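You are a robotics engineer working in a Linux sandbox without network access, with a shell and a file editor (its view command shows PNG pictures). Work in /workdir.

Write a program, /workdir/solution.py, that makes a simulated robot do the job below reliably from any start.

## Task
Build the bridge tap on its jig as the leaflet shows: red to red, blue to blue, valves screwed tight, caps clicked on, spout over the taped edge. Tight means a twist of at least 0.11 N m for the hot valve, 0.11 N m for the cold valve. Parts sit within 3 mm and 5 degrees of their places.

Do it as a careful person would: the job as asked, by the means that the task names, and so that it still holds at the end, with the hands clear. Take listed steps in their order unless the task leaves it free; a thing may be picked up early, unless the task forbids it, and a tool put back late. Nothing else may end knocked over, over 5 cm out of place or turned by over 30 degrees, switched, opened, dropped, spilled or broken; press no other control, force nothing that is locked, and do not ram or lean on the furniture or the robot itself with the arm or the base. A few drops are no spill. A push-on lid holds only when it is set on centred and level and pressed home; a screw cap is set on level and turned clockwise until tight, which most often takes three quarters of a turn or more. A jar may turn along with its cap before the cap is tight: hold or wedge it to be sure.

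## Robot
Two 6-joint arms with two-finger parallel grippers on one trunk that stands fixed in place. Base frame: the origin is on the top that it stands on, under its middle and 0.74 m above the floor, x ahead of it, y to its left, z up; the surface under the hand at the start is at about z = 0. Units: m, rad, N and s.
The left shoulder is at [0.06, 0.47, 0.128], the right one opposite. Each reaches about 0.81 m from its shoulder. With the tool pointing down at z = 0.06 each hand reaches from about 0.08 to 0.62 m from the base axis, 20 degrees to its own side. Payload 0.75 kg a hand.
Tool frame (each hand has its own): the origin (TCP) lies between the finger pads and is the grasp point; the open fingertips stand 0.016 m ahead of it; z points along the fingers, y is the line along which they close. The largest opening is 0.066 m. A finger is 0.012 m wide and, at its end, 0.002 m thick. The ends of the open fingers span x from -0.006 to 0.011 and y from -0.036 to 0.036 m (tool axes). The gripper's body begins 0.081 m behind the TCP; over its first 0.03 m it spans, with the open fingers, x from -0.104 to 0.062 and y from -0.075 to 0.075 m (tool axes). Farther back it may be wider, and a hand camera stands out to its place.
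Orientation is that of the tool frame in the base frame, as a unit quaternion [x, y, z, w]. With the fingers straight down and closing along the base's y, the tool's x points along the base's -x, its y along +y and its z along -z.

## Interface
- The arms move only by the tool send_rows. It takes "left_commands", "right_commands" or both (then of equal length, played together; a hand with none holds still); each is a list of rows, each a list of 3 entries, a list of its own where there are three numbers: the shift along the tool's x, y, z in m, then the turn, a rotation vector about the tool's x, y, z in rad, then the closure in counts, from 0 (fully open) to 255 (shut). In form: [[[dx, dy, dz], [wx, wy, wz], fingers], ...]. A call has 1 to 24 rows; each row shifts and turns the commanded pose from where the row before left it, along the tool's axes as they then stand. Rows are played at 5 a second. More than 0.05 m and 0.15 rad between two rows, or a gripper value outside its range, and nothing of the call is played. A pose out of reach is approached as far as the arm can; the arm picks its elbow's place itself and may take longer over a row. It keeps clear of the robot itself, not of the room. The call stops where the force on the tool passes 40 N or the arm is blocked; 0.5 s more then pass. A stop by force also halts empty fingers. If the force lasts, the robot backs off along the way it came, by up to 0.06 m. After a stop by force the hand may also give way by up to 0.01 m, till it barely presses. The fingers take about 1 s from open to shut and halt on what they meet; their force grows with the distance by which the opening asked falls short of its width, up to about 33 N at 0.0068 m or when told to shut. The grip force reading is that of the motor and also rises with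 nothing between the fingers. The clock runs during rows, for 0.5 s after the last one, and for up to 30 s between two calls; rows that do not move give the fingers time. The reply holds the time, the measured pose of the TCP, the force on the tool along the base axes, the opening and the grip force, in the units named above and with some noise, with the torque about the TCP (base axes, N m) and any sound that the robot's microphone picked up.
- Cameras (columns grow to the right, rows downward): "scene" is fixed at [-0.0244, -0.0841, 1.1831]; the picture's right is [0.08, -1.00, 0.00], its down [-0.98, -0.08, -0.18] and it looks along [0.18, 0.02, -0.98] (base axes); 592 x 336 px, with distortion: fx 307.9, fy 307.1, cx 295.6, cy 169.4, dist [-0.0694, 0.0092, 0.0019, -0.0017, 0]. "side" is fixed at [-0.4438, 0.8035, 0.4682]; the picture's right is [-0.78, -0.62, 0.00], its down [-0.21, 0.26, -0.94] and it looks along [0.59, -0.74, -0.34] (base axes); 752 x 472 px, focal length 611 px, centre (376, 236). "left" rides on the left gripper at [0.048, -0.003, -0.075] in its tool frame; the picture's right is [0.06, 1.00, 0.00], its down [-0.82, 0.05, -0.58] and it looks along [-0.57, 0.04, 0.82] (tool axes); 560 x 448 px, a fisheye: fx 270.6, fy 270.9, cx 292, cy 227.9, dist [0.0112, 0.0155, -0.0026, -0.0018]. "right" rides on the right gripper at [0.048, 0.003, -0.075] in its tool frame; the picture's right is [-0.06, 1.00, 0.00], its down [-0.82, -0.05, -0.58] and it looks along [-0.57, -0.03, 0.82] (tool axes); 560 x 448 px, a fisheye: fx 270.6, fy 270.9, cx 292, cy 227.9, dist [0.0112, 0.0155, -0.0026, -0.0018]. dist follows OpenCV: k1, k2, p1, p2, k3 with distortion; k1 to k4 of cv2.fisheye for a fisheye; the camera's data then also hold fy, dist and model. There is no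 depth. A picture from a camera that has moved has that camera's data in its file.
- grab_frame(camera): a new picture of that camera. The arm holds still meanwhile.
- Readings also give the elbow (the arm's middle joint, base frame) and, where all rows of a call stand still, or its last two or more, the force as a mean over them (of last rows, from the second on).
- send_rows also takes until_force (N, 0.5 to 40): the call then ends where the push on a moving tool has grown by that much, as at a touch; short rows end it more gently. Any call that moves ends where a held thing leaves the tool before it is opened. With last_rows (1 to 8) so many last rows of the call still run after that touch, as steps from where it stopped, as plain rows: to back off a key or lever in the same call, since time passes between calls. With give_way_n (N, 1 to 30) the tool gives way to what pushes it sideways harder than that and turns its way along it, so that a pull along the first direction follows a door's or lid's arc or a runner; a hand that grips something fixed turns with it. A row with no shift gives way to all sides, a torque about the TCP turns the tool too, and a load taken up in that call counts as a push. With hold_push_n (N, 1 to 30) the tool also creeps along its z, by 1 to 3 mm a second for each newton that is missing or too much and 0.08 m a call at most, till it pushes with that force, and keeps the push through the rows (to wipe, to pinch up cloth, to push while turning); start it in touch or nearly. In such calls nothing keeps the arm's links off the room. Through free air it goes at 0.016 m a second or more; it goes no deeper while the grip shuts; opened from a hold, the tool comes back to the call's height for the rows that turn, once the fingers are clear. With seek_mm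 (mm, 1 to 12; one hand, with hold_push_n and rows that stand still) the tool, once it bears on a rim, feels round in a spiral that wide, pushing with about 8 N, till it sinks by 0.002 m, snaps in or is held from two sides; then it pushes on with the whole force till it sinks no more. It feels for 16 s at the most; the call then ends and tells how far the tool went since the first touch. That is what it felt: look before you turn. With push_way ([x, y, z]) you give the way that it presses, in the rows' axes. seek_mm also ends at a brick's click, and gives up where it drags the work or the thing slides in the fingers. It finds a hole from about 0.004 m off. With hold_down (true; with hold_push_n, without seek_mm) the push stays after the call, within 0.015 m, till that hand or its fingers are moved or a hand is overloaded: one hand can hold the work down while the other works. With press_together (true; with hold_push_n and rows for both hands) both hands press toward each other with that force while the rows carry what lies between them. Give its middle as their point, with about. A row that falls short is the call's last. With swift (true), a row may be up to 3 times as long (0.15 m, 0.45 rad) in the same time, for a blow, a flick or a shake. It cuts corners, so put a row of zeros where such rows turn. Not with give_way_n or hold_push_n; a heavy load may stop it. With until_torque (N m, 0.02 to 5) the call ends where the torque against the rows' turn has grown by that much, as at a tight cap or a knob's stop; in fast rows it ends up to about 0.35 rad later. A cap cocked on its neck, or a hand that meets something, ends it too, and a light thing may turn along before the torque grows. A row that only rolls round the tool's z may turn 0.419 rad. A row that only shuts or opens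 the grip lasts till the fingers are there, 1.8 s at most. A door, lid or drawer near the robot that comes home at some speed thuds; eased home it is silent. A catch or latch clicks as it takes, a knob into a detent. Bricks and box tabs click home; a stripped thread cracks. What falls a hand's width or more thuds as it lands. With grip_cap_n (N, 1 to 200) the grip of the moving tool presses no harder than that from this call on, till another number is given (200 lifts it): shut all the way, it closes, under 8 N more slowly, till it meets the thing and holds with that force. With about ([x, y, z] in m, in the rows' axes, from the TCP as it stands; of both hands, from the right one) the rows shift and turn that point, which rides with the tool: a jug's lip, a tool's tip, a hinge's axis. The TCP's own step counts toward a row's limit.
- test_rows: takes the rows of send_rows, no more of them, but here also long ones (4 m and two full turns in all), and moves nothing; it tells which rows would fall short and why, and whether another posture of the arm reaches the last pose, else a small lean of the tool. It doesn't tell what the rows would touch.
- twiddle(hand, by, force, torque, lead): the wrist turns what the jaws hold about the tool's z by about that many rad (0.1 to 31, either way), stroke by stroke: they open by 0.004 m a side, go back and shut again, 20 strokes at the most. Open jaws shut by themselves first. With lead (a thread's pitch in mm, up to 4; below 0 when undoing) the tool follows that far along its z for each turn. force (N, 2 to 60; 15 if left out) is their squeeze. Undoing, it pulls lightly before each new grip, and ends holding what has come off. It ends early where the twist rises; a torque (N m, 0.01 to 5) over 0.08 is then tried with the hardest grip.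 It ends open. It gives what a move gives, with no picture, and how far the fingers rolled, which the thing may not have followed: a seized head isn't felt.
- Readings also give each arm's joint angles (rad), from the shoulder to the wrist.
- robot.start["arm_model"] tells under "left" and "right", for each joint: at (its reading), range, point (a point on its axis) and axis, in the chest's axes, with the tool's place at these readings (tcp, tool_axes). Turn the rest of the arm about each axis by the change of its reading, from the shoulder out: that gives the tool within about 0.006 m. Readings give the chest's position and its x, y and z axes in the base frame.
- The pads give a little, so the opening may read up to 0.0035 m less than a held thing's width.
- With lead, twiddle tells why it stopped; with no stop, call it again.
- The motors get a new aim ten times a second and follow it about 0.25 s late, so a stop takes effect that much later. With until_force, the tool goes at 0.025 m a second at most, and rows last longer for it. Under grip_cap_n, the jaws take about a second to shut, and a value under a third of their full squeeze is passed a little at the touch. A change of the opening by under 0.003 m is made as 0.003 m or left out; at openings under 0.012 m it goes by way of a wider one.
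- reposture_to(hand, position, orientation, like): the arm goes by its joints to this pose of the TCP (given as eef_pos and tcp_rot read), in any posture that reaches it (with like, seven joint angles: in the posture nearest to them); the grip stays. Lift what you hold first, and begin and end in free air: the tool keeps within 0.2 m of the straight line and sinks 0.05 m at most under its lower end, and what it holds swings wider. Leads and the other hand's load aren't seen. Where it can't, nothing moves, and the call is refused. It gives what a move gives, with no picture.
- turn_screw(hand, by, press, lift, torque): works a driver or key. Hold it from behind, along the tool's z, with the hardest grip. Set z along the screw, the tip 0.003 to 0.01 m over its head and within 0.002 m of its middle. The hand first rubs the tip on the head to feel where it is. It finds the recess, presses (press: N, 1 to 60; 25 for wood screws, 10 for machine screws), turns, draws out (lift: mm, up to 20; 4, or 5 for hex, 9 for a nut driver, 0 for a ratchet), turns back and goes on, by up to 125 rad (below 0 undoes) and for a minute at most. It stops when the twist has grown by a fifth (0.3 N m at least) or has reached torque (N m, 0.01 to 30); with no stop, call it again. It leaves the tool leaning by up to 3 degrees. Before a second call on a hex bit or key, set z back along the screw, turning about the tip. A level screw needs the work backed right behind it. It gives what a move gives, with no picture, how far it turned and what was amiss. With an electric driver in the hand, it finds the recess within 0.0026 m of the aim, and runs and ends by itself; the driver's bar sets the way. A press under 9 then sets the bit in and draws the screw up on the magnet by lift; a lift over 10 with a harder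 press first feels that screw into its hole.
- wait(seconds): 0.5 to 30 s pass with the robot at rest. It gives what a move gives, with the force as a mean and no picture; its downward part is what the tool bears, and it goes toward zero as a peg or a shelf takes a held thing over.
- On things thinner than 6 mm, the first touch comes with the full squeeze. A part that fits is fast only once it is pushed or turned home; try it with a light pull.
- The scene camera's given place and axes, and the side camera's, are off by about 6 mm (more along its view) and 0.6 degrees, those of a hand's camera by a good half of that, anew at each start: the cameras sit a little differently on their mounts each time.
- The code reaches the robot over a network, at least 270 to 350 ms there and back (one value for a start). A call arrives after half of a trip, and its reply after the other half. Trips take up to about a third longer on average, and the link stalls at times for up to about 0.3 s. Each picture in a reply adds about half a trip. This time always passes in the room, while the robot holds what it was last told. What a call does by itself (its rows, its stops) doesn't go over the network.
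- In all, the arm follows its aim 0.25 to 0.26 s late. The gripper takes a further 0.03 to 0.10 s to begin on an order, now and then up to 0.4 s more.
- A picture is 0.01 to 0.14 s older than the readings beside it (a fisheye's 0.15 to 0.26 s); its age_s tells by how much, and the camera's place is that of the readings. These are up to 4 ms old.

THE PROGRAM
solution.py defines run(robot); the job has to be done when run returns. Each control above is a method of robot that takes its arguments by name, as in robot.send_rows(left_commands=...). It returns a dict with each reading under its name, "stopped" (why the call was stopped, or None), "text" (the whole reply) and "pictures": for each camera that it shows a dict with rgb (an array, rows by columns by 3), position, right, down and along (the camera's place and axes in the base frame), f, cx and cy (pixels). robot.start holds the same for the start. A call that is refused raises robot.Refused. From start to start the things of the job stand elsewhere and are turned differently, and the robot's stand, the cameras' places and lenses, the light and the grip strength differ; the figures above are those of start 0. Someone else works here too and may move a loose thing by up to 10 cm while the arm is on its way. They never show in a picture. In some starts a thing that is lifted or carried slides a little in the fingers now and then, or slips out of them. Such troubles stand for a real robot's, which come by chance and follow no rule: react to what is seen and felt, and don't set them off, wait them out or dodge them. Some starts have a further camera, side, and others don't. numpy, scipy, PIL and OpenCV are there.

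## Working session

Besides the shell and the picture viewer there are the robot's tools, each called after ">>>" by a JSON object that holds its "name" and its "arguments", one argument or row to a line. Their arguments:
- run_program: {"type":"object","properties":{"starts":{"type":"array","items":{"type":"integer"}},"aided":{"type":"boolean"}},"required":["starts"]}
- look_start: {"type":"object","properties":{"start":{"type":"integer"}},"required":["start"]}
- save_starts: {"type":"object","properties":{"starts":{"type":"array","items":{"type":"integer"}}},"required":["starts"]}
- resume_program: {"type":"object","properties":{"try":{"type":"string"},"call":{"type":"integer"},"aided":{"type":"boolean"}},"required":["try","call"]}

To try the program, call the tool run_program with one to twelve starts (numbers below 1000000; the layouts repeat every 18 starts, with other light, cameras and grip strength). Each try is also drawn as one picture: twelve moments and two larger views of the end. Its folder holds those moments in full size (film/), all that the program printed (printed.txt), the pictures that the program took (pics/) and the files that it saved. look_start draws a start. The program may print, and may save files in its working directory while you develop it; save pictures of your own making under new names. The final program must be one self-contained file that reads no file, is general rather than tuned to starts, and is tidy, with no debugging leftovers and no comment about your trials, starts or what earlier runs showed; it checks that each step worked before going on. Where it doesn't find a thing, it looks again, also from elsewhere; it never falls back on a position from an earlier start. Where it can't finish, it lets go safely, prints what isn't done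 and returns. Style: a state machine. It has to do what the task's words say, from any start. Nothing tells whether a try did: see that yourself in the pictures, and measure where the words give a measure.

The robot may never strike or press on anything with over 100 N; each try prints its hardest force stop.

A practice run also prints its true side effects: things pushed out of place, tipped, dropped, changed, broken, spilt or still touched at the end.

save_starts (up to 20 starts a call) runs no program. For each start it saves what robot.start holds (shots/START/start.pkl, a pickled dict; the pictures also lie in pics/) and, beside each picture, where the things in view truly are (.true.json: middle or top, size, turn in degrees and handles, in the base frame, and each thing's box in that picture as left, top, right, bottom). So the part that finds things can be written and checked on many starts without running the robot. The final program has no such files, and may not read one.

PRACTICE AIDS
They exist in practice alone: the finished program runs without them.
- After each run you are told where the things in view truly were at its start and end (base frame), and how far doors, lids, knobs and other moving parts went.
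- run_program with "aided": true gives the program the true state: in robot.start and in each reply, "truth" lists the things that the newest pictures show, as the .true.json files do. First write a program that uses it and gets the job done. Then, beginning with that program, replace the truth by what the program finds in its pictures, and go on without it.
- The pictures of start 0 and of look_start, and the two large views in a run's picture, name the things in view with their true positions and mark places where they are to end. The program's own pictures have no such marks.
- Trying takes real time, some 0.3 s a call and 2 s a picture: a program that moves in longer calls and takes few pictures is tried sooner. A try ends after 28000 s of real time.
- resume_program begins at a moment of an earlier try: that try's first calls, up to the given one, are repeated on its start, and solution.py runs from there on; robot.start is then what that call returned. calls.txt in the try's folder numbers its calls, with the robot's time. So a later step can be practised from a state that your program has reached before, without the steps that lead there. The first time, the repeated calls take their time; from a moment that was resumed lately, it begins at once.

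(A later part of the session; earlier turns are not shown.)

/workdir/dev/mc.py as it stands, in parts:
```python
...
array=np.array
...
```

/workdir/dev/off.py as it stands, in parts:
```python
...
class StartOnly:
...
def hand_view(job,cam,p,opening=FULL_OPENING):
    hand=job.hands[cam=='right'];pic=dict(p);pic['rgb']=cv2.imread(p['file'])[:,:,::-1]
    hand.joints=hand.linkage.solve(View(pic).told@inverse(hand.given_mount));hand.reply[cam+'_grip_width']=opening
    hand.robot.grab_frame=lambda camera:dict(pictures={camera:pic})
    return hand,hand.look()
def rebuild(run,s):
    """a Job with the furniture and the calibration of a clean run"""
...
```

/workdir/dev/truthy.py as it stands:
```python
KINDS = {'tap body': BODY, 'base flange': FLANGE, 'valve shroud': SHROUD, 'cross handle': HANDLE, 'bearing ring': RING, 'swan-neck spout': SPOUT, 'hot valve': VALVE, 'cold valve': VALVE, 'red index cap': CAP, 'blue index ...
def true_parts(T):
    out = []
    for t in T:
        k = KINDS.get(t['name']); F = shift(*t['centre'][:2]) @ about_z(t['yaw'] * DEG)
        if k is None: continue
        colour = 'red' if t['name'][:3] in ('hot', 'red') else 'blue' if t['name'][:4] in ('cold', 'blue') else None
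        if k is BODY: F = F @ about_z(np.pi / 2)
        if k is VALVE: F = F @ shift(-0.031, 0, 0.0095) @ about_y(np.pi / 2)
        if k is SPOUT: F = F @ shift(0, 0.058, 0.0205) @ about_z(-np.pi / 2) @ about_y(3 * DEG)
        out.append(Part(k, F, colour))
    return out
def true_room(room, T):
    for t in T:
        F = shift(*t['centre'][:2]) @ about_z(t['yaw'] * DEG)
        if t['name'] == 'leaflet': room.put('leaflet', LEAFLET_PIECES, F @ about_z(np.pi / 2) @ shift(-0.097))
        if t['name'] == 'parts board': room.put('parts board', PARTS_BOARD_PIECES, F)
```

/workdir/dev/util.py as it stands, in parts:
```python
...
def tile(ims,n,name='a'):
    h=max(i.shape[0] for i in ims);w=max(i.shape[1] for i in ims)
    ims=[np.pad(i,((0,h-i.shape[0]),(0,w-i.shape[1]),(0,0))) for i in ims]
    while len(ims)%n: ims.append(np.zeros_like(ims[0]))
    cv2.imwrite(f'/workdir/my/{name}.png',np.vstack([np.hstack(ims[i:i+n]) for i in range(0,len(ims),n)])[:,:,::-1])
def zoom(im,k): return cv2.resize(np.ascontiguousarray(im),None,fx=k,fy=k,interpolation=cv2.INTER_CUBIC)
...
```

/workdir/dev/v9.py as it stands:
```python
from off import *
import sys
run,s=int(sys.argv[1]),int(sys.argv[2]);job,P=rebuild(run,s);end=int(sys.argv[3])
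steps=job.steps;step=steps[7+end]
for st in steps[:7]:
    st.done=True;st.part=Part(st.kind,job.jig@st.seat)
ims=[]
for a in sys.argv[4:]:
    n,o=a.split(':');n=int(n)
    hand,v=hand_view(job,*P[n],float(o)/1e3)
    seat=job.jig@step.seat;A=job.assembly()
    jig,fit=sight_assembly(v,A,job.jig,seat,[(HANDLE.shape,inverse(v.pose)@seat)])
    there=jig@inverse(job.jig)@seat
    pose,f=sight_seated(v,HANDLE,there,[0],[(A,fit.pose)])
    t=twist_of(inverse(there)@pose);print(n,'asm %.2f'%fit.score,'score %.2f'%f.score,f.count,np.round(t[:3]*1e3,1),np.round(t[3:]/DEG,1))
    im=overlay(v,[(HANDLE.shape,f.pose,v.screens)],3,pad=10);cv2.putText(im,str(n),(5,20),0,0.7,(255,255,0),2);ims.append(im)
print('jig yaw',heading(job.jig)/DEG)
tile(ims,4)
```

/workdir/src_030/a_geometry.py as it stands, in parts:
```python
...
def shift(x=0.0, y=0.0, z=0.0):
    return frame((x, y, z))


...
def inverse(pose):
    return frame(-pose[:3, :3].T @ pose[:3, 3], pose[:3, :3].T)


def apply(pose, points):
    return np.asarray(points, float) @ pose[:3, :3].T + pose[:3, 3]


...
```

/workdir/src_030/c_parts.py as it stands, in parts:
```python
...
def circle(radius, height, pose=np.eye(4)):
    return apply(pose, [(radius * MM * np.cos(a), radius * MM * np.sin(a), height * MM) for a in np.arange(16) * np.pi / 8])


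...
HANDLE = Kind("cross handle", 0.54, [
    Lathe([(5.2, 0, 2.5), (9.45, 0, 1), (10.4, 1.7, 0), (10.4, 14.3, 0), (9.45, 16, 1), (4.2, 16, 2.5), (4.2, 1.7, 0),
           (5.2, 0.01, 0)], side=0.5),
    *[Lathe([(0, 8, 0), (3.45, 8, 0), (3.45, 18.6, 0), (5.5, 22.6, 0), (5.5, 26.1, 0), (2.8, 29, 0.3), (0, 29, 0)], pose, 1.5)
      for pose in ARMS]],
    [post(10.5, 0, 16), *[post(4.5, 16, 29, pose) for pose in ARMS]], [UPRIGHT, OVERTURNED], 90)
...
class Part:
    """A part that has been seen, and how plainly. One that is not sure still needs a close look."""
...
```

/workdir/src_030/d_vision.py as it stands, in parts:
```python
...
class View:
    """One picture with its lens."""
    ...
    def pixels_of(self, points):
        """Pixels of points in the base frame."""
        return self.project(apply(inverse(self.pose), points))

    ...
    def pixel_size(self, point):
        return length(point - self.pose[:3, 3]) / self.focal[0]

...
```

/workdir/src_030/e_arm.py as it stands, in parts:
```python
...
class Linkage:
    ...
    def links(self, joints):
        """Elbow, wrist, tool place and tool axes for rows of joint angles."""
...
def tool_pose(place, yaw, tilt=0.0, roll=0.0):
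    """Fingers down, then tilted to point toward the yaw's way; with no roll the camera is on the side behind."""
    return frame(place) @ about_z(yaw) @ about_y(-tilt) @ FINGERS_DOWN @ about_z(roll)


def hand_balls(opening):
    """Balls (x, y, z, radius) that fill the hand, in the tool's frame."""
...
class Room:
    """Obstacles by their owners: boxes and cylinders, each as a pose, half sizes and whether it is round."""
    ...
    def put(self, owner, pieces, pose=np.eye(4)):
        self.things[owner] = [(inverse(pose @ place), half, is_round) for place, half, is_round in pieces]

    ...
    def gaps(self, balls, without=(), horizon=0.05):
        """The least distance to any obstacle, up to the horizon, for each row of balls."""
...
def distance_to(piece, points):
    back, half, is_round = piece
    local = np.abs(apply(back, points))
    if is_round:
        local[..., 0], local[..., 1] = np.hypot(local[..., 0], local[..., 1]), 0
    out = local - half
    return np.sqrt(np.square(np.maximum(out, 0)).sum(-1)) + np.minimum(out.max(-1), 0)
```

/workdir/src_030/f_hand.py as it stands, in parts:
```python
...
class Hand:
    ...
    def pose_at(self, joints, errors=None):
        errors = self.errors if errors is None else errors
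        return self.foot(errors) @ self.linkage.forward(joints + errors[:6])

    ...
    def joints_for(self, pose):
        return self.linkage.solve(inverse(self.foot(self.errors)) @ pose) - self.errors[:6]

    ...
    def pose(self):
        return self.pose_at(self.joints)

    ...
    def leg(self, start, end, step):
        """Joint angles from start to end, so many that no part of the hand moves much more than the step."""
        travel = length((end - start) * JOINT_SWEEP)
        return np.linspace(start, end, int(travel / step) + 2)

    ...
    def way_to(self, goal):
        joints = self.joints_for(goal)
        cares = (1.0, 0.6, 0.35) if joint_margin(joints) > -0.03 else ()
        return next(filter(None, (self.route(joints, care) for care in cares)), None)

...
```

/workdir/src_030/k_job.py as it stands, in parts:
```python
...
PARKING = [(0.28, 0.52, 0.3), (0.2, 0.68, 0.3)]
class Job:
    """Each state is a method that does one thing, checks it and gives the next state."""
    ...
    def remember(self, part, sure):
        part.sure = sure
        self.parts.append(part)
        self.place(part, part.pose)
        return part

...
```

View /workdir/my/a.png

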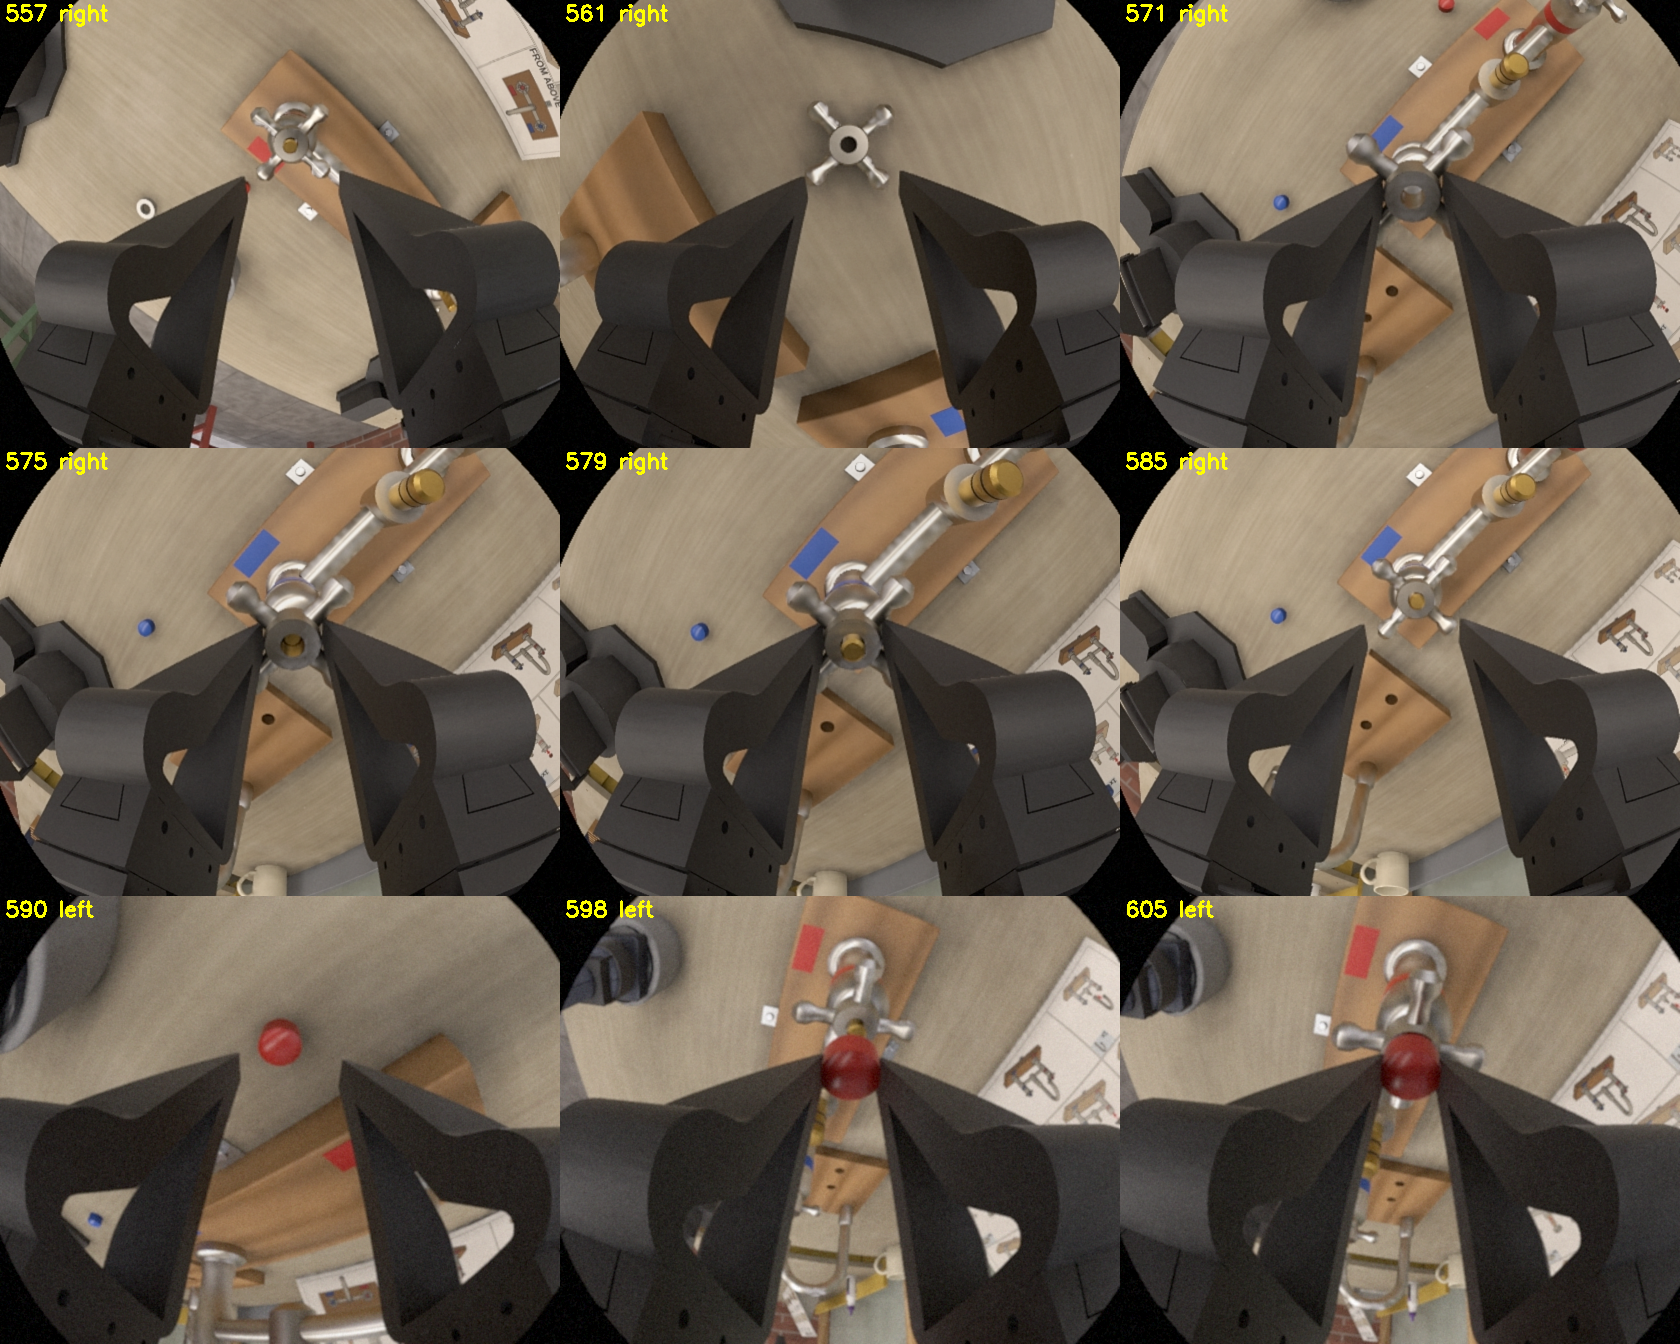

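```bash
cd /workdir/dev && cat ../src/e_arm.py | sed -n '1,200p'; cat ../src/i_grasp.py
```

```text
# ---------------------------------------------------------------- the arm's geometry and the room

JOINT_LOW = np.array([-3.0, -1.75, 0.38, -2.3, 0.25, -2.97])
JOINT_HIGH = np.array([3.0, 1.17, 2.7, 2.3, 2.14, 2.97])
UPPER_ARM = np.array([0.0595, 0.0, 0.3])
FOREARM = 0.3
WRIST_TO_TOOL = 0.1998
FULL_OPENING = 0.066
FINGERS_DOWN = np.diag([-1.0, 1.0, -1.0, 1.0])


def spins(angles, axis):
    matrices = np.zeros((len(angles), 3, 3))
    a, b = (axis + 1) % 3, (axis + 2) % 3
    matrices[:, axis, axis] = 1
    matrices[:, a, a] = matrices[:, b, b] = np.cos(angles)
    matrices[:, b, a] = np.sin(angles)
    matrices[:, a, b] = -matrices[:, b, a]
    return matrices


class Linkage:
    """One six-joint arm, elbow up."""

    def __init__(self, model, chest):
        self.shoulder = np.array(model["point"][1]) + chest
        self.sense = np.sign(model["axis"][0][2])

    def links(self, joints):
        """Elbow, wrist, tool place and tool axes for rows of joint angles."""
        q = np.atleast_2d(joints).T
        axes = spins(self.sense * q[0], 2) @ spins(q[1], 1)
        elbow = self.shoulder + axes @ UPPER_ARM
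        axes = axes @ spins(q[2], 1)
        wrist = elbow + FOREARM * axes[:, :, 2]
        axes = axes @ spins(self.sense * q[3], 2) @ spins(q[4], 1) @ spins(self.sense * q[5], 2)
        return elbow, wrist, wrist + WRIST_TO_TOOL * axes[:, :, 2], axes

    def forward(self, joints):
        _, _, place, axes = self.links(joints)
        return frame(place[0], axes[0])

    def solve(self, pose):
        """Joint angles for a tool pose, or for an array of them; a pose out of reach gives a straight elbow."""
        poses = pose.reshape(-1, 4, 4)
        x, y, z = (poses[:, :3, 3] - WRIST_TO_TOOL * poses[:, :3, 2] - self.shoulder).T
        upper, crook = length(UPPER_ARM), np.arctan2(UPPER_ARM[0], UPPER_ARM[2])
        bend = np.arccos(np.clip((x * x + y * y + z * z - upper ** 2 - FOREARM ** 2) / (2 * upper * FOREARM), -1, 1))
        lean = np.arctan2(np.hypot(x, y), z) - np.arctan2(FOREARM * np.sin(bend), upper + FOREARM * np.cos(bend))
        swing = np.arctan2(y, x)
        rest = (spins(swing, 2) @ spins(lean + bend, 1)).transpose(0, 2, 1) @ poses[:, :3, :3]
        joints = [self.sense * swing, lean - crook, bend + crook, self.sense * np.arctan2(rest[:, 1, 2], rest[:, 0, 2]),
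                  np.arccos(np.clip(rest[:, 2, 2], -1, 1)), self.sense * np.arctan2(rest[:, 2, 1], -rest[:, 2, 0])]
        return np.stack(joints, 1).reshape(*pose.shape[:-2], 6)


def wrist_reach(joints):
    """How far the wrist is out from the shoulder, on the level."""
    lean, bend = joints[..., 1], joints[..., 2]
    return UPPER_ARM[0] * np.cos(lean) + UPPER_ARM[2] * np.sin(lean) + FOREARM * np.sin(lean + bend)


def joint_margin(joints):
    """The angle that is left to the nearest joint limit, or till the wrist comes over the shoulder."""
    return np.minimum(np.minimum(joints - JOINT_LOW, JOINT_HIGH - joints).min(-1), (wrist_reach(joints) - 0.07) / FOREARM)


def tool_pose(place, yaw, tilt=0.0, roll=0.0):
    """Fingers down, then tilted to point toward the yaw's way; with no roll the camera is on the side behind."""
    return frame(place) @ about_z(yaw) @ about_y(-tilt) @ FINGERS_DOWN @ about_z(roll)


def hand_balls(opening):
    """Balls (x, y, z, radius) that fill the hand, in the tool's frame."""
    half = opening / MM / 2
    balls = [(52, 0, -80, 15), (30, 0, -85, 16), (-78, 0, -120, 30), (-48, 0, -122, 20), (0, 0, -135, 42), (0, 0, -170, 36)]
    for sign in (1, -1):
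        balls += [(x, sign * (half + y), z, r) for x, y, z, r in (
            (6, 1.5, 13.5, 2.5), (0, 1.5, 13.5, 2.5), (7, 4, 6, 3.5), (-1.5, 4, 6, 3.5), (7, 6.5, -3, 5), (-3, 6.5, -3, 5),
            (8, 10, -16, 7), (-6, 10, -16, 7), (9, 14, -32, 10), (-8, 14, -32, 10), (14, 17, -52, 13), (-10, 17, -52, 14),
            (0, 18, -70, 18))]
        balls += [(x, sign * y, -98, 19) for x in (-14, 14) for y in (25, 57)]
    balls = np.array(balls)
    balls[:, 3] += 0.04 * (13.5 - balls[:, 2]).clip(0, 110)
    return balls * MM


class Room:
    """Obstacles by their owners: boxes and cylinders, each as a pose, half sizes and whether it is round."""

    def __init__(self):
        self.things = {}

    def put(self, owner, pieces, pose=np.eye(4)):
        self.things[owner] = [(inverse(pose @ place), half, is_round) for place, half, is_round in pieces]

    def drop(self, owner):
        self.things.pop(owner, None)

    def gaps(self, balls, without=(), horizon=0.05):
        """The least distance to any obstacle, up to the horizon, for each row of balls."""
        least = np.full(len(balls), horizon)
        if not len(balls):
            return least
        middles = balls[:, :, :3].mean(1)
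        spans = (np.linalg.norm(balls[:, :, :3] - middles[:, None], axis=2) + balls[:, :, 3]).max(1)
        for piece in (piece for owner, pieces in self.things.items() if owner not in without for piece in pieces):
            near = distance_to(piece, middles) - spans < least
            least[near] = np.minimum(least[near], (distance_to(piece, balls[near, :, :3]) - balls[near, :, 3]).min(1))
        return least


def distance_to(piece, points):
    back, half, is_round = piece
    local = np.abs(apply(back, points))
    if is_round:
        local[..., 0], local[..., 1] = np.hypot(local[..., 0], local[..., 1]), 0
    out = local - half
    return np.sqrt(np.square(np.maximum(out, 0)).sum(-1)) + np.minimum(out.max(-1), 0)


# ---------------------------------------------------------------- choosing a hand, a grasp and a way

PINCH = np.array([0.0032, 0.0, 0.012])
FINGERTIP = np.array([0.0032, 0.0, 0.016])
PLAY_ROOMS = {0.015: 0.0, 0.008: 1.0, 0.004: 3.0, -0.003: 12.0}
STAND_OFF = 0.045
LIFT, LOW_LIFT = 0.04, 0.012
RELAY_PRICE, SHUN_PRICE, FETCH_PRICE, DEAD_END_PRICE = 3.0, 6.0, 9.0, 40.0
HEAVY_REACH = 0.47


class Pinch:
    """A way to hold a part: at a height on its axis, where it is that wide (mm).

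    The fingers come from one of the azimuths, tilted off the axis by one of the tilts, each of which has a price.
    They close across the axis, unless they are rolled. Putting the part on its seat with this hold has a further price.
    The grips are the tool's poses in the part's frame, by tilt, by the side that the camera is on, and by azimuth."""

    def __init__(self, height, width, tilts, azimuths=range(0, 360, 15), seating=np.inf, roll=0):
        self.height, self.width, self.seating = height * MM, width * MM, seating
        self.prices = np.array(list(tilts.values()))[:, None] + [0, 0.3]
        places = {tilt: UP * MM * (height + 4 * (height < 12 and tilt < 60) * np.sin(tilt * DEG)) for tilt in tilts}
        self.grips = np.array([[[tool_pose(place, azimuth * DEG, tilt * DEG, (roll + side) * DEG) @ frame(-PINCH)
                                 for azimuth in azimuths] for side in (0, 180)] for tilt, place in places.items()])


FLAT_TILTS = {0: 0.0, 10: 0.1, 20: 0.5, 30: 1.5, 40: 4.0}
STEM_TILTS = {60: 4.0, 75: 3.5, 90: 3.0, 105: 3.5, 120: 4.0}
RAISING_TILTS = {40: 0.5, 45: 0.0, 50: 0.3}
LAYING_TILTS = {130: 0.3, 135: 0.0, 140: 0.5}
TIPPING_TILTS = dict.fromkeys(range(122, 138, 2), 0.0)
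ANY_TILTS = dict.fromkeys((0, 15, 30, 40, 48, 56, 75, 90, 105, 120, 135, 150, 165, 180), FETCH_PRICE)
ARM_TIPS, BETWEEN_ARMS = range(0, 360, 90), range(45, 360, 90)
PINCHES = {
    FLANGE: [Pinch(6, 50, FLAT_TILTS, seating=0)],
    BODY: [Pinch(75, 31, {0: 0.0, 10: 0.1, 20: 0.3, 30: 0.7, 40: 2.0, 50: 3.5}, seating=0)],
    VALVE: [Pinch(23, 21, {45: 0.0, 55: 0.3, 65: 1.0, 90: 0.0, 105: 0.3, 120: 0.6, 135: 1.0}, seating=0),
            Pinch(46, 7.8, STEM_TILTS, range(0, 360, 8))],
    SHROUD: [Pinch(9, 32, FLAT_TILTS, seating=0)],
    HANDLE: [Pinch(8.5, 21, {0: 0.0, 10: 0.1, 20: 1.5}, BETWEEN_ARMS, 0)],
    CAP: [Pinch(7, 19, FLAT_TILTS, seating=0)],
    RING: [Pinch(6, 31, FLAT_TILTS, seating=0)],
    SPOUT: [Pinch(52, 21, {45: 1.0, 55: 0.3, 65: 0.0, 75: 0.0}, range(0, 360, 10), 0)]}
RAISING_PINCHES = {
    BODY: [Pinch(79, 31, RAISING_TILTS, seating=8)],
    SHROUD: [Pinch(9, 32, RAISING_TILTS, seating=8)],
    CAP: [Pinch(6, 19, RAISING_TILTS, seating=8)],
    SPOUT: [Pinch(105, 21, {45: 0.6, 55: 0.2, 65: 0.0, 75: 0.0, 90: 0.0}, (90, 270), 0)]}
TIPPING_PINCHES = {
    FLANGE: [Pinch(6, 50, TIPPING_TILTS)],
    SHROUD: [Pinch(9, 32, LAYING_TILTS)],
    HANDLE: [Pinch(7.5, 58, TIPPING_TILTS, ARM_TIPS)],
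    CAP: [Pinch(6, 19, LAYING_TILTS)]}
FETCHING_PINCHES = {
    FLANGE: [Pinch(6, 50, ANY_TILTS)],
    VALVE: [Pinch(height, width, ANY_TILTS, range(0, 360, 8)) for height, width in ((8, 14), (23, 21), (41, 7.8), (53, 7.8))],
    SHROUD: [Pinch(9, 32, ANY_TILTS)],
    HANDLE: [Pinch(8.5, 21, ANY_TILTS, BETWEEN_ARMS), Pinch(7.5, 58, ANY_TILTS, ARM_TIPS)],
    CAP: [Pinch(6, 19, ANY_TILTS), Pinch(7, 14, {90: FETCH_PRICE + 2}, roll=90)],
    RING: [Pinch(6, 31, ANY_TILTS)]}


def grasp_prices(hand, part, pinch, pose, rise=LIFT, hosts=()):
    """Prices by play room and grip for a part at a pose, from which it is lifted by the rise; infinite where it won't do.

    A play room below 0 stands for the least one, with the fingers allowed to brush what is next to the part."""
    tools = pose @ pinch.grips.reshape(-1, 4, 4)
    joints = hand.joints_for(np.array([tools, shift(z=rise) @ tools, tools @ shift(z=-STAND_OFF)]))
    margin = joint_margin(joints).min(0)
    good = np.nonzero((margin > 0.01) & (tools[:, 2, 2] < -0.2) & (np.ptp(joints, axis=0).max(1) < 0.8))[0]
    alone = Room()
    alone.put(part, part.kind.pieces, pose)
    good = good[hand.gaps(joints[0, good], pinch.width + max(PLAY_ROOMS), room=alone) > 0]
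    prices = np.full((len(PLAY_ROOMS), len(tools)), np.inf)
    strain = (part.kind is BODY) * np.square((wrist_reach(joints[0]) - HEAVY_REACH).clip(0) / 0.035)
    for k, (play_room, extra) in enumerate(PLAY_ROOMS.items()):
        opening, clear = pinch.width + play_room, good
        for i in (0, 2):
            clear = clear[hand.gaps(joints[i, clear], opening, without=[part]) > 0]
        gaps = np.min([hand.gaps(joints[i, clear], opening, without=(part, "table", *hosts)) for i in (0, 1)], axis=0)
        prices[k, clear] = (2.5 * np.exp(-margin[clear] / 0.12) + 3 * np.exp(-gaps / 0.006) + np.where(gaps > 0, extra, np.inf)
                            + np.abs(joints[0, clear]) @ [0, 0, 0, 0.2, 0, 0.1] + 12 * np.square(tools[clear, 2, 1])
                            + strain[clear])
        if prices.min() < 2:
            break
    return prices.reshape(-1, *pinch.grips.shape[:3])


class Move:
    """One hand takes a part with one grip, lifts it by the rise and sets it at a goal, which is its seat if the move is final.

    The part's symmetry makes the grip count as another one at the goal."""

    def __init__(self, kind, hand, pinch, taking, setting, goal, rise=LIFT, final=False):
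        start, end = taking.min(0), setting.min(0)
        if kind.symmetry == 2 * np.pi:
            start = end = np.maximum(start, end)
        totals = start.min(2) + end.min(2) + pinch.prices
        index = np.unravel_index(totals.argmin(), totals.shape)
        first, last = (*index, start[index].argmin()), (*index, end[index].argmin())
        self.hand, self.pinch, self.goal, self.rise, self.final, self.price = hand, pinch, goal, rise, final, totals[index]
        self.grip, self.goal_grip = pinch.grips[first], pinch.grips[last]
        self.opening, self.goal_opening = (pinch.width + max(list(PLAY_ROOMS)[prices[(slice(None), *at)].argmin()], 0.004)
                                           for prices, at in ((taking, first), (setting, last)))


NO_MOVE = SimpleNamespace(price=np.inf)


def cheapest(moves):
    return min(moves, key=lambda move: move.price)


def upside_down(pose):
    return lean_of(pose) > 135 * DEG


def useful_pinches(kind, pose):
    """The pinches with which a part that rests at a pose gets nearer to its seat."""
    if upside_down(pose):
        return TIPPING_PINCHES.get(kind, [])
    return PINCHES[kind] + RAISING_PINCHES.get(kind, []) * kind.toppled(pose)


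def better_stances(kind, pose):
    """How a part is best set down. One that is upside down goes on its side, or on its rim so that it tips over."""
    if upside_down(pose):
        return [kind.resting(ON_RIM if kind in (FLANGE, HANDLE) else LYING)]
    return [stance for stance in kind.stances if kind is SPOUT or not kind.toppled(stance)]


def like_stances(kind, pose):
    return [stance for stance in kind.stances if abs(lean_of(stance) - lean_of(pose)) < 45 * DEG]


def free_spots(room, part, stances):
    """Poses on the table with room all round, those between the arms first."""
    rests = [about_z(yaw * DEG) @ stance for stance in stances
             for yaw in range(0, 360 if abs(stance[2, 2]) < 0.5 else max(round(part.kind.symmetry / DEG), 1), 45)]
    poses = np.array([frame(spot) @ rest for spot in grid((0.1, 0.52), (-0.35, 0.35), 0.035) for rest in rests]).reshape(-1, 4, 4)
    points = part.kind.balls[:, :3] @ poses[:, :3, :3].transpose(0, 2, 1) + poses[:, None, :3, 3]
    gaps = room.gaps(np.dstack([points, np.zeros(points.shape[:2])]), (part, "table"))
    far = np.hypot(poses[:, 0, 3] - 0.06, np.abs(poses[:, 1, 3]) + 0.47)
    return [poses[i] for i in np.argsort(far - 2 * gaps) if gaps[i] > (0.045 if upside_down(part.pose) else 0.022)]


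def over(pose, seat, reach=0.012):
    return length(pose[:2, 3] - seat[:2, 3]) < reach


def lowest(table):
    return min(((prices.min((0, 3)) + pinch.prices).min() for (_, pinch), prices in table.items()), default=np.inf)


class Planner:
    """Finds the next move for a part: onto its seat, or else to a spot from which it gets there more easily.

    A part that is hemmed in, or lies the wrong way round, is first fetched into the open as it lies.
    Tables hold the prices by hand and pinch; the shunned pairs of these have failed before."""

    def __init__(self, hands, part, seat, entry, hosts, shunned):
        self.hands, self.part, self.seat, self.shunned, self.righting = hands, part, seat, shunned, {}
        self.near = hosts if over(part.pose, seat) else ()
        pinches = PINCHES[part.kind] + RAISING_PINCHES.get(part.kind, []) * part.kind.toppled(part.pose)
        self.seating = {(hand, pinch): grasp_prices(hand, part, pinch, seat, entry + 0.03, hosts) + pinch.seating
                        for hand in hands for pinch in pinches if np.isfinite(pinch.seating)}

    def taking(self, pinches, rise):
        return {(hand, pinch): grasp_prices(hand, self.part, pinch, self.part.pose, rise, self.near)
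                + SHUN_PRICE * self.shunned.count((hand, pinch)) for hand in self.hands for pinch in pinches}

    def onto_seat(self, table):
        return cheapest([NO_MOVE, *(Move(self.part.kind, *way, table[way], self.seating[way], self.seat, final=True)
                                    for way in self.seating if way in table)])

    def onward(self, spot):
        """The price of going on from a spot; a part on its rim tips upright there."""
        kind = self.part.kind
        spot = shift(*spot[:2, 3]) if kind in (FLANGE, HANDLE) and not upside_down(spot) and kind.toppled(spot) else spot
        there = {(hand, pinch): grasp_prices(hand, self.part, pinch, spot)
                 for hand in self.hands for pinch in useful_pinches(kind, spot)}
        if kind is SPOUT or not kind.toppled(spot):
            return self.onto_seat(there).price
        for hand, pinch in there.keys() - self.righting.keys():
            goals = free_spots(hand.room, self.part, better_stances(kind, spot))[:400:7] or [spot]
            self.righting[hand, pinch] = np.min([grasp_prices(hand, self.part, pinch, goal) for goal in goals], axis=0)
        return min(Move(kind, *way, there[way], self.righting[way], spot).price for way in there) + lowest(self.seating)

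    def by_way_of(self, stances, pinches, rise, best):
        """The best move so far, or a cheaper one that sets the part down on a free spot."""
        part, taking = self.part, self.taking(pinches, rise)
        least = RELAY_PRICE + lowest(taking) + lowest(self.seating)
        ways = [way for way, prices in taking.items() if lowest({way: prices}) < lowest(taking) + 8]
        for count, spot in enumerate(free_spots(self.hands[0].room, part, stances)[:400] if best.price > least + 1 else ()):
            move = cheapest(Move(part.kind, hand, pinch, taking[hand, pinch], grasp_prices(hand, part, pinch, spot), spot, rise)
                            for hand, pinch in ways)
            move.price += RELAY_PRICE
            if move.price < best.price:
                move.price += min(self.onward(spot), DEAD_END_PRICE)
                best = cheapest([best, move])
            if best.price < least + 1.5 + 0.03 * count:
                break
        return best

    def next_move(self):
        part, kind = self.part, self.part.kind
        useful = useful_pinches(kind, part.pose)
        best = self.onto_seat(self.taking(useful, LIFT))
        best = self.by_way_of(better_stances(kind, part.pose), useful, LIFT, best)
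        best = self.by_way_of(like_stances(kind, part.pose), FETCHING_PINCHES.get(kind, []), LOW_LIFT, best)
        if best is NO_MOVE:
            raise Trouble(f"no hand can bring the {kind.name} to its place")
        return best


def plan_descent(hands, place, opening, point=np.zeros(3), tilts=(0,)):
    """A hand that brings a point of its tool to a place from above, its pose there, and a shift that takes it clear."""
    plans = []
    for hand in hands:
        outward = np.arctan2(*(place - hand.linkage.shoulder)[1::-1])
        for swing, tilt in ((swing * DEG, tilt * DEG) for swing in (0, -25, 25) for tilt in tilts):
            goal = tool_pose(place, outward + swing, tilt) @ frame(-point)
            for back, up in ((0, 0.055), (0.02, 0.05), (0.04, 0.04), (0.05, 0.025), (0.06, 0.012)):
                way_out = frame(turn(UP * (outward + swing)) @ [-back, 0, up])
                path = hand.line(shift(z=0.006) @ goal, way_out @ goal, 0.005)
                margin, gap = joint_margin(path).min(), hand.gaps(path, opening).min()
                if margin > 0 and gap > 0:
                    worth = min(margin, 0.3) + 10 * min(gap, 0.005) - back - 0.1 * abs(swing) - tilt
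                    plans.append((worth, hand, goal, way_out))
    if not plans:
        raise Trouble("no hand reaches the part from above")
    return max(plans, key=lambda plan: plan[0])[1:]
```

```bash
cd /workdir/dev && OMP_NUM_THREADS=1 python3 v9.py 30 127 0 571:20 ; cat /tmp/sc0.txt /tmp/sc1.txt | wc -l; grep -c ok /tmp/sc0.txt /tmp/sc1.txt; grep BAD /tmp/sc?.txt; sed -n '/^HANDLE = /,/^CAP = /p' ../src/c_parts.py
```

```text
571 asm 0.68 score 0.73 23 [ 0.  -0.  -0.1] [-0.   0.   1.5]
jig yaw -0.40697671790802753
32
/tmp/sc0.txt:16
/tmp/sc1.txt:16
HANDLE = Kind("cross handle", 0.54, [
    Lathe([(5.2, 0, 2.5), (9.45, 0, 1), (10.4, 1.7, 0), (10.4, 14.3, 0), (9.45, 16, 1), (4.2, 16, 2.5), (4.2, 1.7, 0),
           (5.2, 0.01, 0)], side=0.5),
    *[Lathe([(0, 8, 0), (3.45, 8, 0), (3.45, 18.6, 0), (5.5, 22.6, 0), (5.5, 26.1, 0), (2.8, 29, 0.3), (0, 29, 0)], pose, 1.5)
      for pose in ARMS]],
    [post(10.5, 0, 16), *[post(4.5, 16, 29, pose) for pose in ARMS]], [UPRIGHT, OVERTURNED], 90)
CAP = Kind("index cap", 0.8, [
```

```bash
cd /workdir/dev && cat > v11.py <<'EOF'
from off import *
job,P=rebuild(30,127);steps=job.steps
for st in steps[:9]:
    st.done=True;st.part=job.remember(Part(st.kind,job.jig@st.seat),True)
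H=steps[7].part;alone=Room();alone.put(H,HANDLE.pieces,H.pose);print('handle',H.pose[:3,3])
def rep(hand,j,o,tag):
    elbow,wrist,place,axes=hand.linkage.links(j+hand.errors[:6]);B=hand_balls(o)
    T=hand.pose_at(j);c=apply(T,B[:,:3]);d=np.min([distance_to(p,c) for p in alone.things[H]],0)-B[:,3];i=d.argmin()
    print(tag,'gap %.1f'%(1e3*hand.gaps(j[None],o,room=alone)[0]),'ball',np.round(B[i]*1e3),'handle in tool',np.round(apply(inverse(T),H.middle)*1e3),'z axis',T[:3,2],'x',T[:3,0])
for n,o in((571,20),(575,20),(579,20),(585,36),(590,34),(598,19)):
    hand,v=hand_view(job,*P[n],o/1e3);rep(hand,hand.joints,o/1e3,n)
hand,v=hand_view(job,*P[590],0.034);T=hand.pose
for d in (0.015,0.03,0.045): rep(hand,hand.joints_for(T@shift(z=d)),0.034,f'in {d}')
G=T@shift(z=0.045)
for d in (0.015,0.03,0.042): rep(hand,hand.joints_for(shift(z=d)@G),0.019,f'up {d}')
end=hand.joints_for(hand_view(job,*P[598],0.019)[0].pose)
hand.joints=hand.joints_for(shift(z=0.042)@G)
cs=hand.way_to(hand.pose_at(end));print(len(cs))
for a,b in zip(cs,cs[1:]):
    for j in hand.leg(a,b,0.02): rep(hand,j,0.019,'way')
    print()
hand.reply['left_grip_width']=0.034
hand.joints=hand.joints_for(tool_pose(PARKING[0],0));cs=hand.way_to(T);print(len(cs))
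for a,b in zip(cs,cs[1:]):
    for j in hand.leg(a,b,0.02)[-8:]: rep(hand,j,0.034,'come')
    print()
EOF
OMP_NUM_THREADS=1 python3 v11.py
```

```text
handle [0.239 0.037 0.164]
571 gap 50.0 ball [ 6. 12. 14.  2.] handle in tool [110. 127. 102.] z axis [-0.239  0.249 -0.939] x [-0.657  0.671  0.345]
575 gap 50.0 ball [  8.  20. -16.   8.] handle in tool [126. 128.  50.] z axis [-0.118  0.122 -0.986] x [-0.694  0.699  0.169]
579 gap 50.0 ball [  9.  24. -32.  12.] handle in tool [129. 128.  35.] z axis [-0.115  0.124 -0.986] x [-0.693  0.701  0.169]
585 gap 50.0 ball [ 7. 22.  6.  4.] handle in tool [128. 129.  87.] z axis [-0.111  0.129 -0.985] x [-0.691  0.702  0.169]
590 gap 20.6 ball [ -78.    0. -120.   34.] handle in tool [ -96.   76. -101.] z axis [ 0.122 -0.098 -0.988] x [-0.698  0.699 -0.156]
598 gap 32.4 ball [ 6. 11. 14.  2.] handle in tool [10.  2. 56.] z axis [ 0.037 -0.157 -0.987] x [-0.249  0.955 -0.162]
in 0.015 gap 18.5 ball [ -78.    0. -120.   34.] handle in tool [ -96.   76. -116.] z axis [ 0.122 -0.098 -0.988] x [-0.698  0.699 -0.156]
in 0.03 gap 20.1 ball [ -78.    0. -120.   34.] handle in tool [ -96.   76. -131.] z axis [ 0.122 -0.098 -0.988] x [-0.698  0.699 -0.156]
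in 0.045 gap 25.2 ball [ -78.    0. -120.   34.] handle in tool [ -96.   76. -146.] z axis [ 0.122 -0.098 -0.988] x [-0.698  0.699 -0.156]
up 0.015 gap 19.9 ball [ -78.    0. -120.   34.] handle in tool [ -94.   76. -131.] z axis [ 0.122 -0.098 -0.988] x [-0.698  0.699 -0.156]
up 0.03 gap 18.1 ball [ -78.    0. -120.   34.] handle in tool [ -91.   76. -116.] z axis [ 0.122 -0.098 -0.988] x [-0.698  0.699 -0.156]
up 0.042 gap 19.4 ball [ -78.    0. -120.   34.] handle in tool [ -90.   76. -104.] z axis [ 0.122 -0.098 -0.988] x [-0.698  0.699 -0.156]
3
way gap 19.4 ball [ -78.    0. -120.   34.] handle in tool [ -90.   76. -104.] z axis [ 0.122 -0.098 -0.988] x [-0.698  0.699 -0.156]
way gap 24.0 ball [-14.  57. -98.  23.] handle in tool [-85.  77. -90.] z axis [ 0.124 -0.097 -0.987] x [-0.698  0.699 -0.157]
way gap 23.5 ball [-14.  57. -98.  23.] handle in tool [-80.  78. -74.] z axis [ 0.125 -0.097 -0.987] x [-0.698  0.699 -0.157]
way gap 28.0 ball [-14.  57. -98.  23.] handle in tool [-76.  79. -59.] z axis [ 0.126 -0.097 -0.987] x [-0.698  0.698 -0.158]
way gap 36.6 ball [-10.  26. -52.  17.] handle in tool [-73.  79. -43.] z axis [ 0.127 -0.097 -0.987] x [-0.698  0.698 -0.158]
way gap 37.5 ball [-10.  26. -52.  17.] handle in tool [-70.  79. -28.] z axis [ 0.127 -0.097 -0.987] x [-0.698  0.698 -0.158]
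way gap 42.6 ball [-10.  26. -52.  17.] handle in tool [-68.  79. -11.] z axis [ 0.126 -0.097 -0.987] x [-0.698  0.698 -0.158]
way gap 46.8 ball [ -8.  24. -32.  12.] handle in tool [-66.  78.   5.] z axis [ 0.126 -0.097 -0.987] x [-0.698  0.698 -0.158]
way gap 50.0 ball [ -6.  20. -16.   8.] handle in tool [-65.  77.  21.] z axis [ 0.125 -0.097 -0.987] x [-0.698  0.698 -0.157]
way gap 50.0 ball [-3. 16. -3.  6.] handle in tool [-64.  75.  37.] z axis [ 0.124 -0.097 -0.988] x [-0.698  0.699 -0.157]
way gap 50.0 ball [ 0. 11. 14.  2.] handle in tool [-65.  73.  54.] z axis [ 0.122 -0.098 -0.988] x [-0.698  0.699 -0.156]

way gap 50.0 ball [ 0. 11. 14.  2.] handle in tool [-65.  73.  54.] z axis [ 0.122 -0.098 -0.988] x [-0.698  0.699 -0.156]
way gap 50.0 ball [ 0. 11. 14.  2.] handle in tool [-54.  70.  53.] z axis [ 0.112 -0.101 -0.989] x [-0.661  0.735 -0.15 ]
way gap 49.7 ball [ 0. 11. 14.  2.] handle in tool [-43.  66.  52.] z axis [ 0.103 -0.105 -0.989] x [-0.622  0.769 -0.146]
way gap 42.2 ball [ 0. 11. 14.  2.] handle in tool [-33.  61.  52.] z axis [ 0.093 -0.109 -0.99 ] x [-0.581  0.801 -0.143]
way gap 36.0 ball [ 0. 11. 14.  2.] handle in tool [-24.  55.  52.] z axis [ 0.084 -0.115 -0.99 ] x [-0.538  0.831 -0.142]
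way gap 31.8 ball [ 0. 11. 14.  2.] handle in tool [-16.  48.  52.] z axis [ 0.075 -0.12  -0.99 ] x [-0.494  0.858 -0.142]
way gap 30.3 ball [ 6. 11. 14.  2.] handle in tool [-8. 40. 53.] z axis [ 0.067 -0.127 -0.99 ] x [-0.447  0.883 -0.143]
way gap 30.6 ball [ 0. 11. 14.  2.] handle in tool [-2. 32. 53.] z axis [ 0.059 -0.134 -0.989] x [-0.4    0.905 -0.146]
way gap 29.4 ball [ 6. 11. 14.  2.] handle in tool [ 3. 23. 54.] z axis [ 0.051 -0.141 -0.989] x [-0.351  0.924 -0.15 ]
way gap 30.8 ball [ 6. 11. 14.  2.] handle in tool [ 7. 13. 55.] z axis [ 0.044 -0.149 -0.988] x [-0.301  0.941 -0.155]
way gap 32.4 ball [ 6. 11. 14.  2.] handle in tool [10.  2. 56.] z axis [ 0.037 -0.157 -0.987] x [-0.249  0.955 -0.162]

3
come gap 31.1 ball [ -6. -27. -16.   8.] handle in tool [-58. -33.   9.] z axis [ 0.125 -0.053 -0.991] x [-0.782  0.61  -0.131]
come gap 28.9 ball [ -6. -27. -16.   8.] handle in tool [-63. -18.   6.] z axis [ 0.125 -0.059 -0.99 ] x [-0.77   0.623 -0.135]
come gap 33.5 ball [ -6. -27. -16.   8.] handle in tool [-69.  -2.   4.] z axis [ 0.126 -0.065 -0.99 ] x [-0.759  0.636 -0.138]
come gap 40.1 ball [ -6.  27. -16.   8.] handle in tool [-74.  13.   1.] z axis [ 0.126 -0.072 -0.989] x [-0.747  0.649 -0.142]
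come gap 43.5 ball [ -6.  27. -16.   8.] handle in tool [-79.  29.  -2.] z axis [ 0.125 -0.078 -0.989] x [-0.735  0.662 -0.145]
come gap 45.5 ball [ -8.  31. -32.  12.] handle in tool [-85.  45.  -5.] z axis [ 0.125 -0.085 -0.989] x [-0.723  0.675 -0.149]
come gap 50.0 ball [ -8.  31. -32.  12.] handle in tool [-90.  61.  -8.] z axis [ 0.124 -0.091 -0.988] x [-0.71   0.687 -0.152]
come gap 50.0 ball [-10.  34. -52.  17.] handle in tool [-96.  76. -11.] z axis [ 0.122 -0.098 -0.988] x [-0.698  0.699 -0.156]

come gap 50.0 ball [-10.  34. -52.  17.] handle in tool [-96.  76. -11.] z axis [ 0.122 -0.098 -0.988] x [-0.698  0.699 -0.156]
come gap 50.0 ball [-10.  34. -52.  17.] handle in tool [-95.  77. -26.] z axis [ 0.123 -0.098 -0.988] x [-0.698  0.699 -0.156]
come gap 50.0 ball [-10.  34. -52.  17.] handle in tool [-94.  78. -41.] z axis [ 0.124 -0.098 -0.988] x [-0.698  0.699 -0.156]
come gap 44.2 ball [-14.  57. -98.  23.] handle in tool [-94.  78. -56.] z axis [ 0.124 -0.097 -0.988] x [-0.698  0.699 -0.156]
come gap 35.2 ball [ -78.    0. -120.   34.] handle in tool [-94.  78. -71.] z axis [ 0.124 -0.098 -0.988] x [-0.698  0.699 -0.156]
come gap 26.8 ball [ -78.    0. -120.   34.] handle in tool [-95.  77. -86.] z axis [ 0.123 -0.098 -0.988] x [-0.698  0.699 -0.156]
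come gap 20.6 ball [ -78.    0. -120.   34.] handle in tool [ -96.   76. -101.] z axis [ 0.122 -0.098 -0.988] x [-0.698  0.699 -0.156]
```

```bash
cd /workdir/dev && cat > v12.py <<'EOF'
from off import *
ims=[]
for n in (0,1,2,3,4,5,6,7,8,9):
    R=StartOnly(n)
    if 'side' not in R.start['pictures']: continue
    job=Job(R);v=View(R.start['pictures']['side'])
    for h in job.hands[:1]:
        B=hand_balls(0.066);c=apply(h.pose,B[:,:3]);px=v.pixels_of(c);r=B[:,3]/np.array([v.pixel_size(x) for x in c])
        x0,y0=(px.min(0)-45).astype(int).clip(0);x1,y1=(px.max(0)+45).astype(int);k=3
        a=zoom((255*(v.rgb[y0:y1,x0:x1]/255.)**0.6).astype(np.uint8),k);b=a.copy()
        for p,q in zip(px,r): cv2.circle(b,tuple(((p-[x0,y0])*k).astype(int).tolist()),int(q*k),(0,255,0),1)
        ims+=[a,b]
tile(ims[:8],4)
EOF
OMP_NUM_THREADS=1 python3 v12.py; cat mc.py | head -60
```

```text
"""planning feasibility over layouts with perturbed calibration"""
import sys; sys.path.insert(0,'/workdir/dev')
from lib import *
import re,glob
exec(open('/workdir/dev/truthy.py').read())
array=np.array
FUR={};ERR=[]
for f in sorted(glob.glob('/workdir/runs/*/trace.txt')):
    s=int(re.search(r'start(\d+)',f).group(1))
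    for l in open(f):
        if l.startswith('furniture'): FUR[s%18]=eval(l[10:])
for f in sorted(glob.glob('/workdir/runs/0[12]*/trace.txt')):
    txt=open(f).read();m=re.search(r'^jig \[[^\]]*\] \[([^\]]*)\] \[([^\]]*)\]',txt,re.M)
    if m:
        e=[np.array(g.split(),float)*1e-3 for g in m.groups()]
        if all(len(x)==18 for x in e): ERR.append(e)
class R:
    class Refused(Exception): pass
    def __init__(s,n): s.start=pickle.load(open(f'/workdir/shots/{n}/start.pkl','rb'))
def make(n,rng):
    job=Job(R(n))
    for h,e in zip(job.hands,ERR[rng.integers(len(ERR))]): h.errors=e.copy()
    off=frame(rng.normal(size=3)*[0.002,0.002,0])
    for name,(xy,yaw) in FUR[n].items():
        job.furniture[name]=off@shift(*xy*MM)@about_z(yaw*DEG);job.room.put(name,FURNITURE[name][-1],job.furniture[name])
    job.jig=job.furniture['jig']
    for p in true_parts(shot_truth(n)):
        p.pose=off@p.pose if p.kind is not SPOUT else job.furniture['parts board']@SPOUT_ON_BOARD
        job.remember(p,True)
    return job
def trial(n,rng):
    job=make(n,rng);out=[]
    while job.choose()!=job.finish:
        st=job.step;txt=''
        try:
            for k in range(4):
                m=Planner(job.hands,job.part,job.jig@st.seat,st.entry,job.hosts(),[]).next_move()
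                txt+=f'{m.hand.side[0]}{m.price:.0f}'
                job.place(job.part,m.goal)
                if m.final: break
            else: txt+='LOOP'
        except Trouble as t: txt+='FAIL'
        job.place(job.part,job.jig@st.seat)
        if st.kind in (VALVE,CAP):
            try:
                h,g,w=plan_descent(job.hands,apply(job.jig@st.seat,(0,0,0.035)),WRENCH_OPENING) if st.kind is VALVE else plan_descent(job.hands,apply(job.jig@st.seat,(0,0,0.02)),0,FINGERTIP,(0,7,14))
                txt+='(%s t%.0f m%.2f b%.0f)'%(h.side[0],angle_between(g[:3,2],-UP)/DEG,joint_margin(h.joints_for(g)),length(w[:2,3])*1e3)
            except Trouble: txt+='NODESC'
        st.done=True;out.append(txt)
    return out
if __name__=='__main__':
    print(len(ERR))
    for n in map(int,sys.argv[2:]):
        rng=np.random.default_rng(n)
        for k in range(int(sys.argv[1])): print(n,' '.join(trial(n,rng)),flush=True)
```

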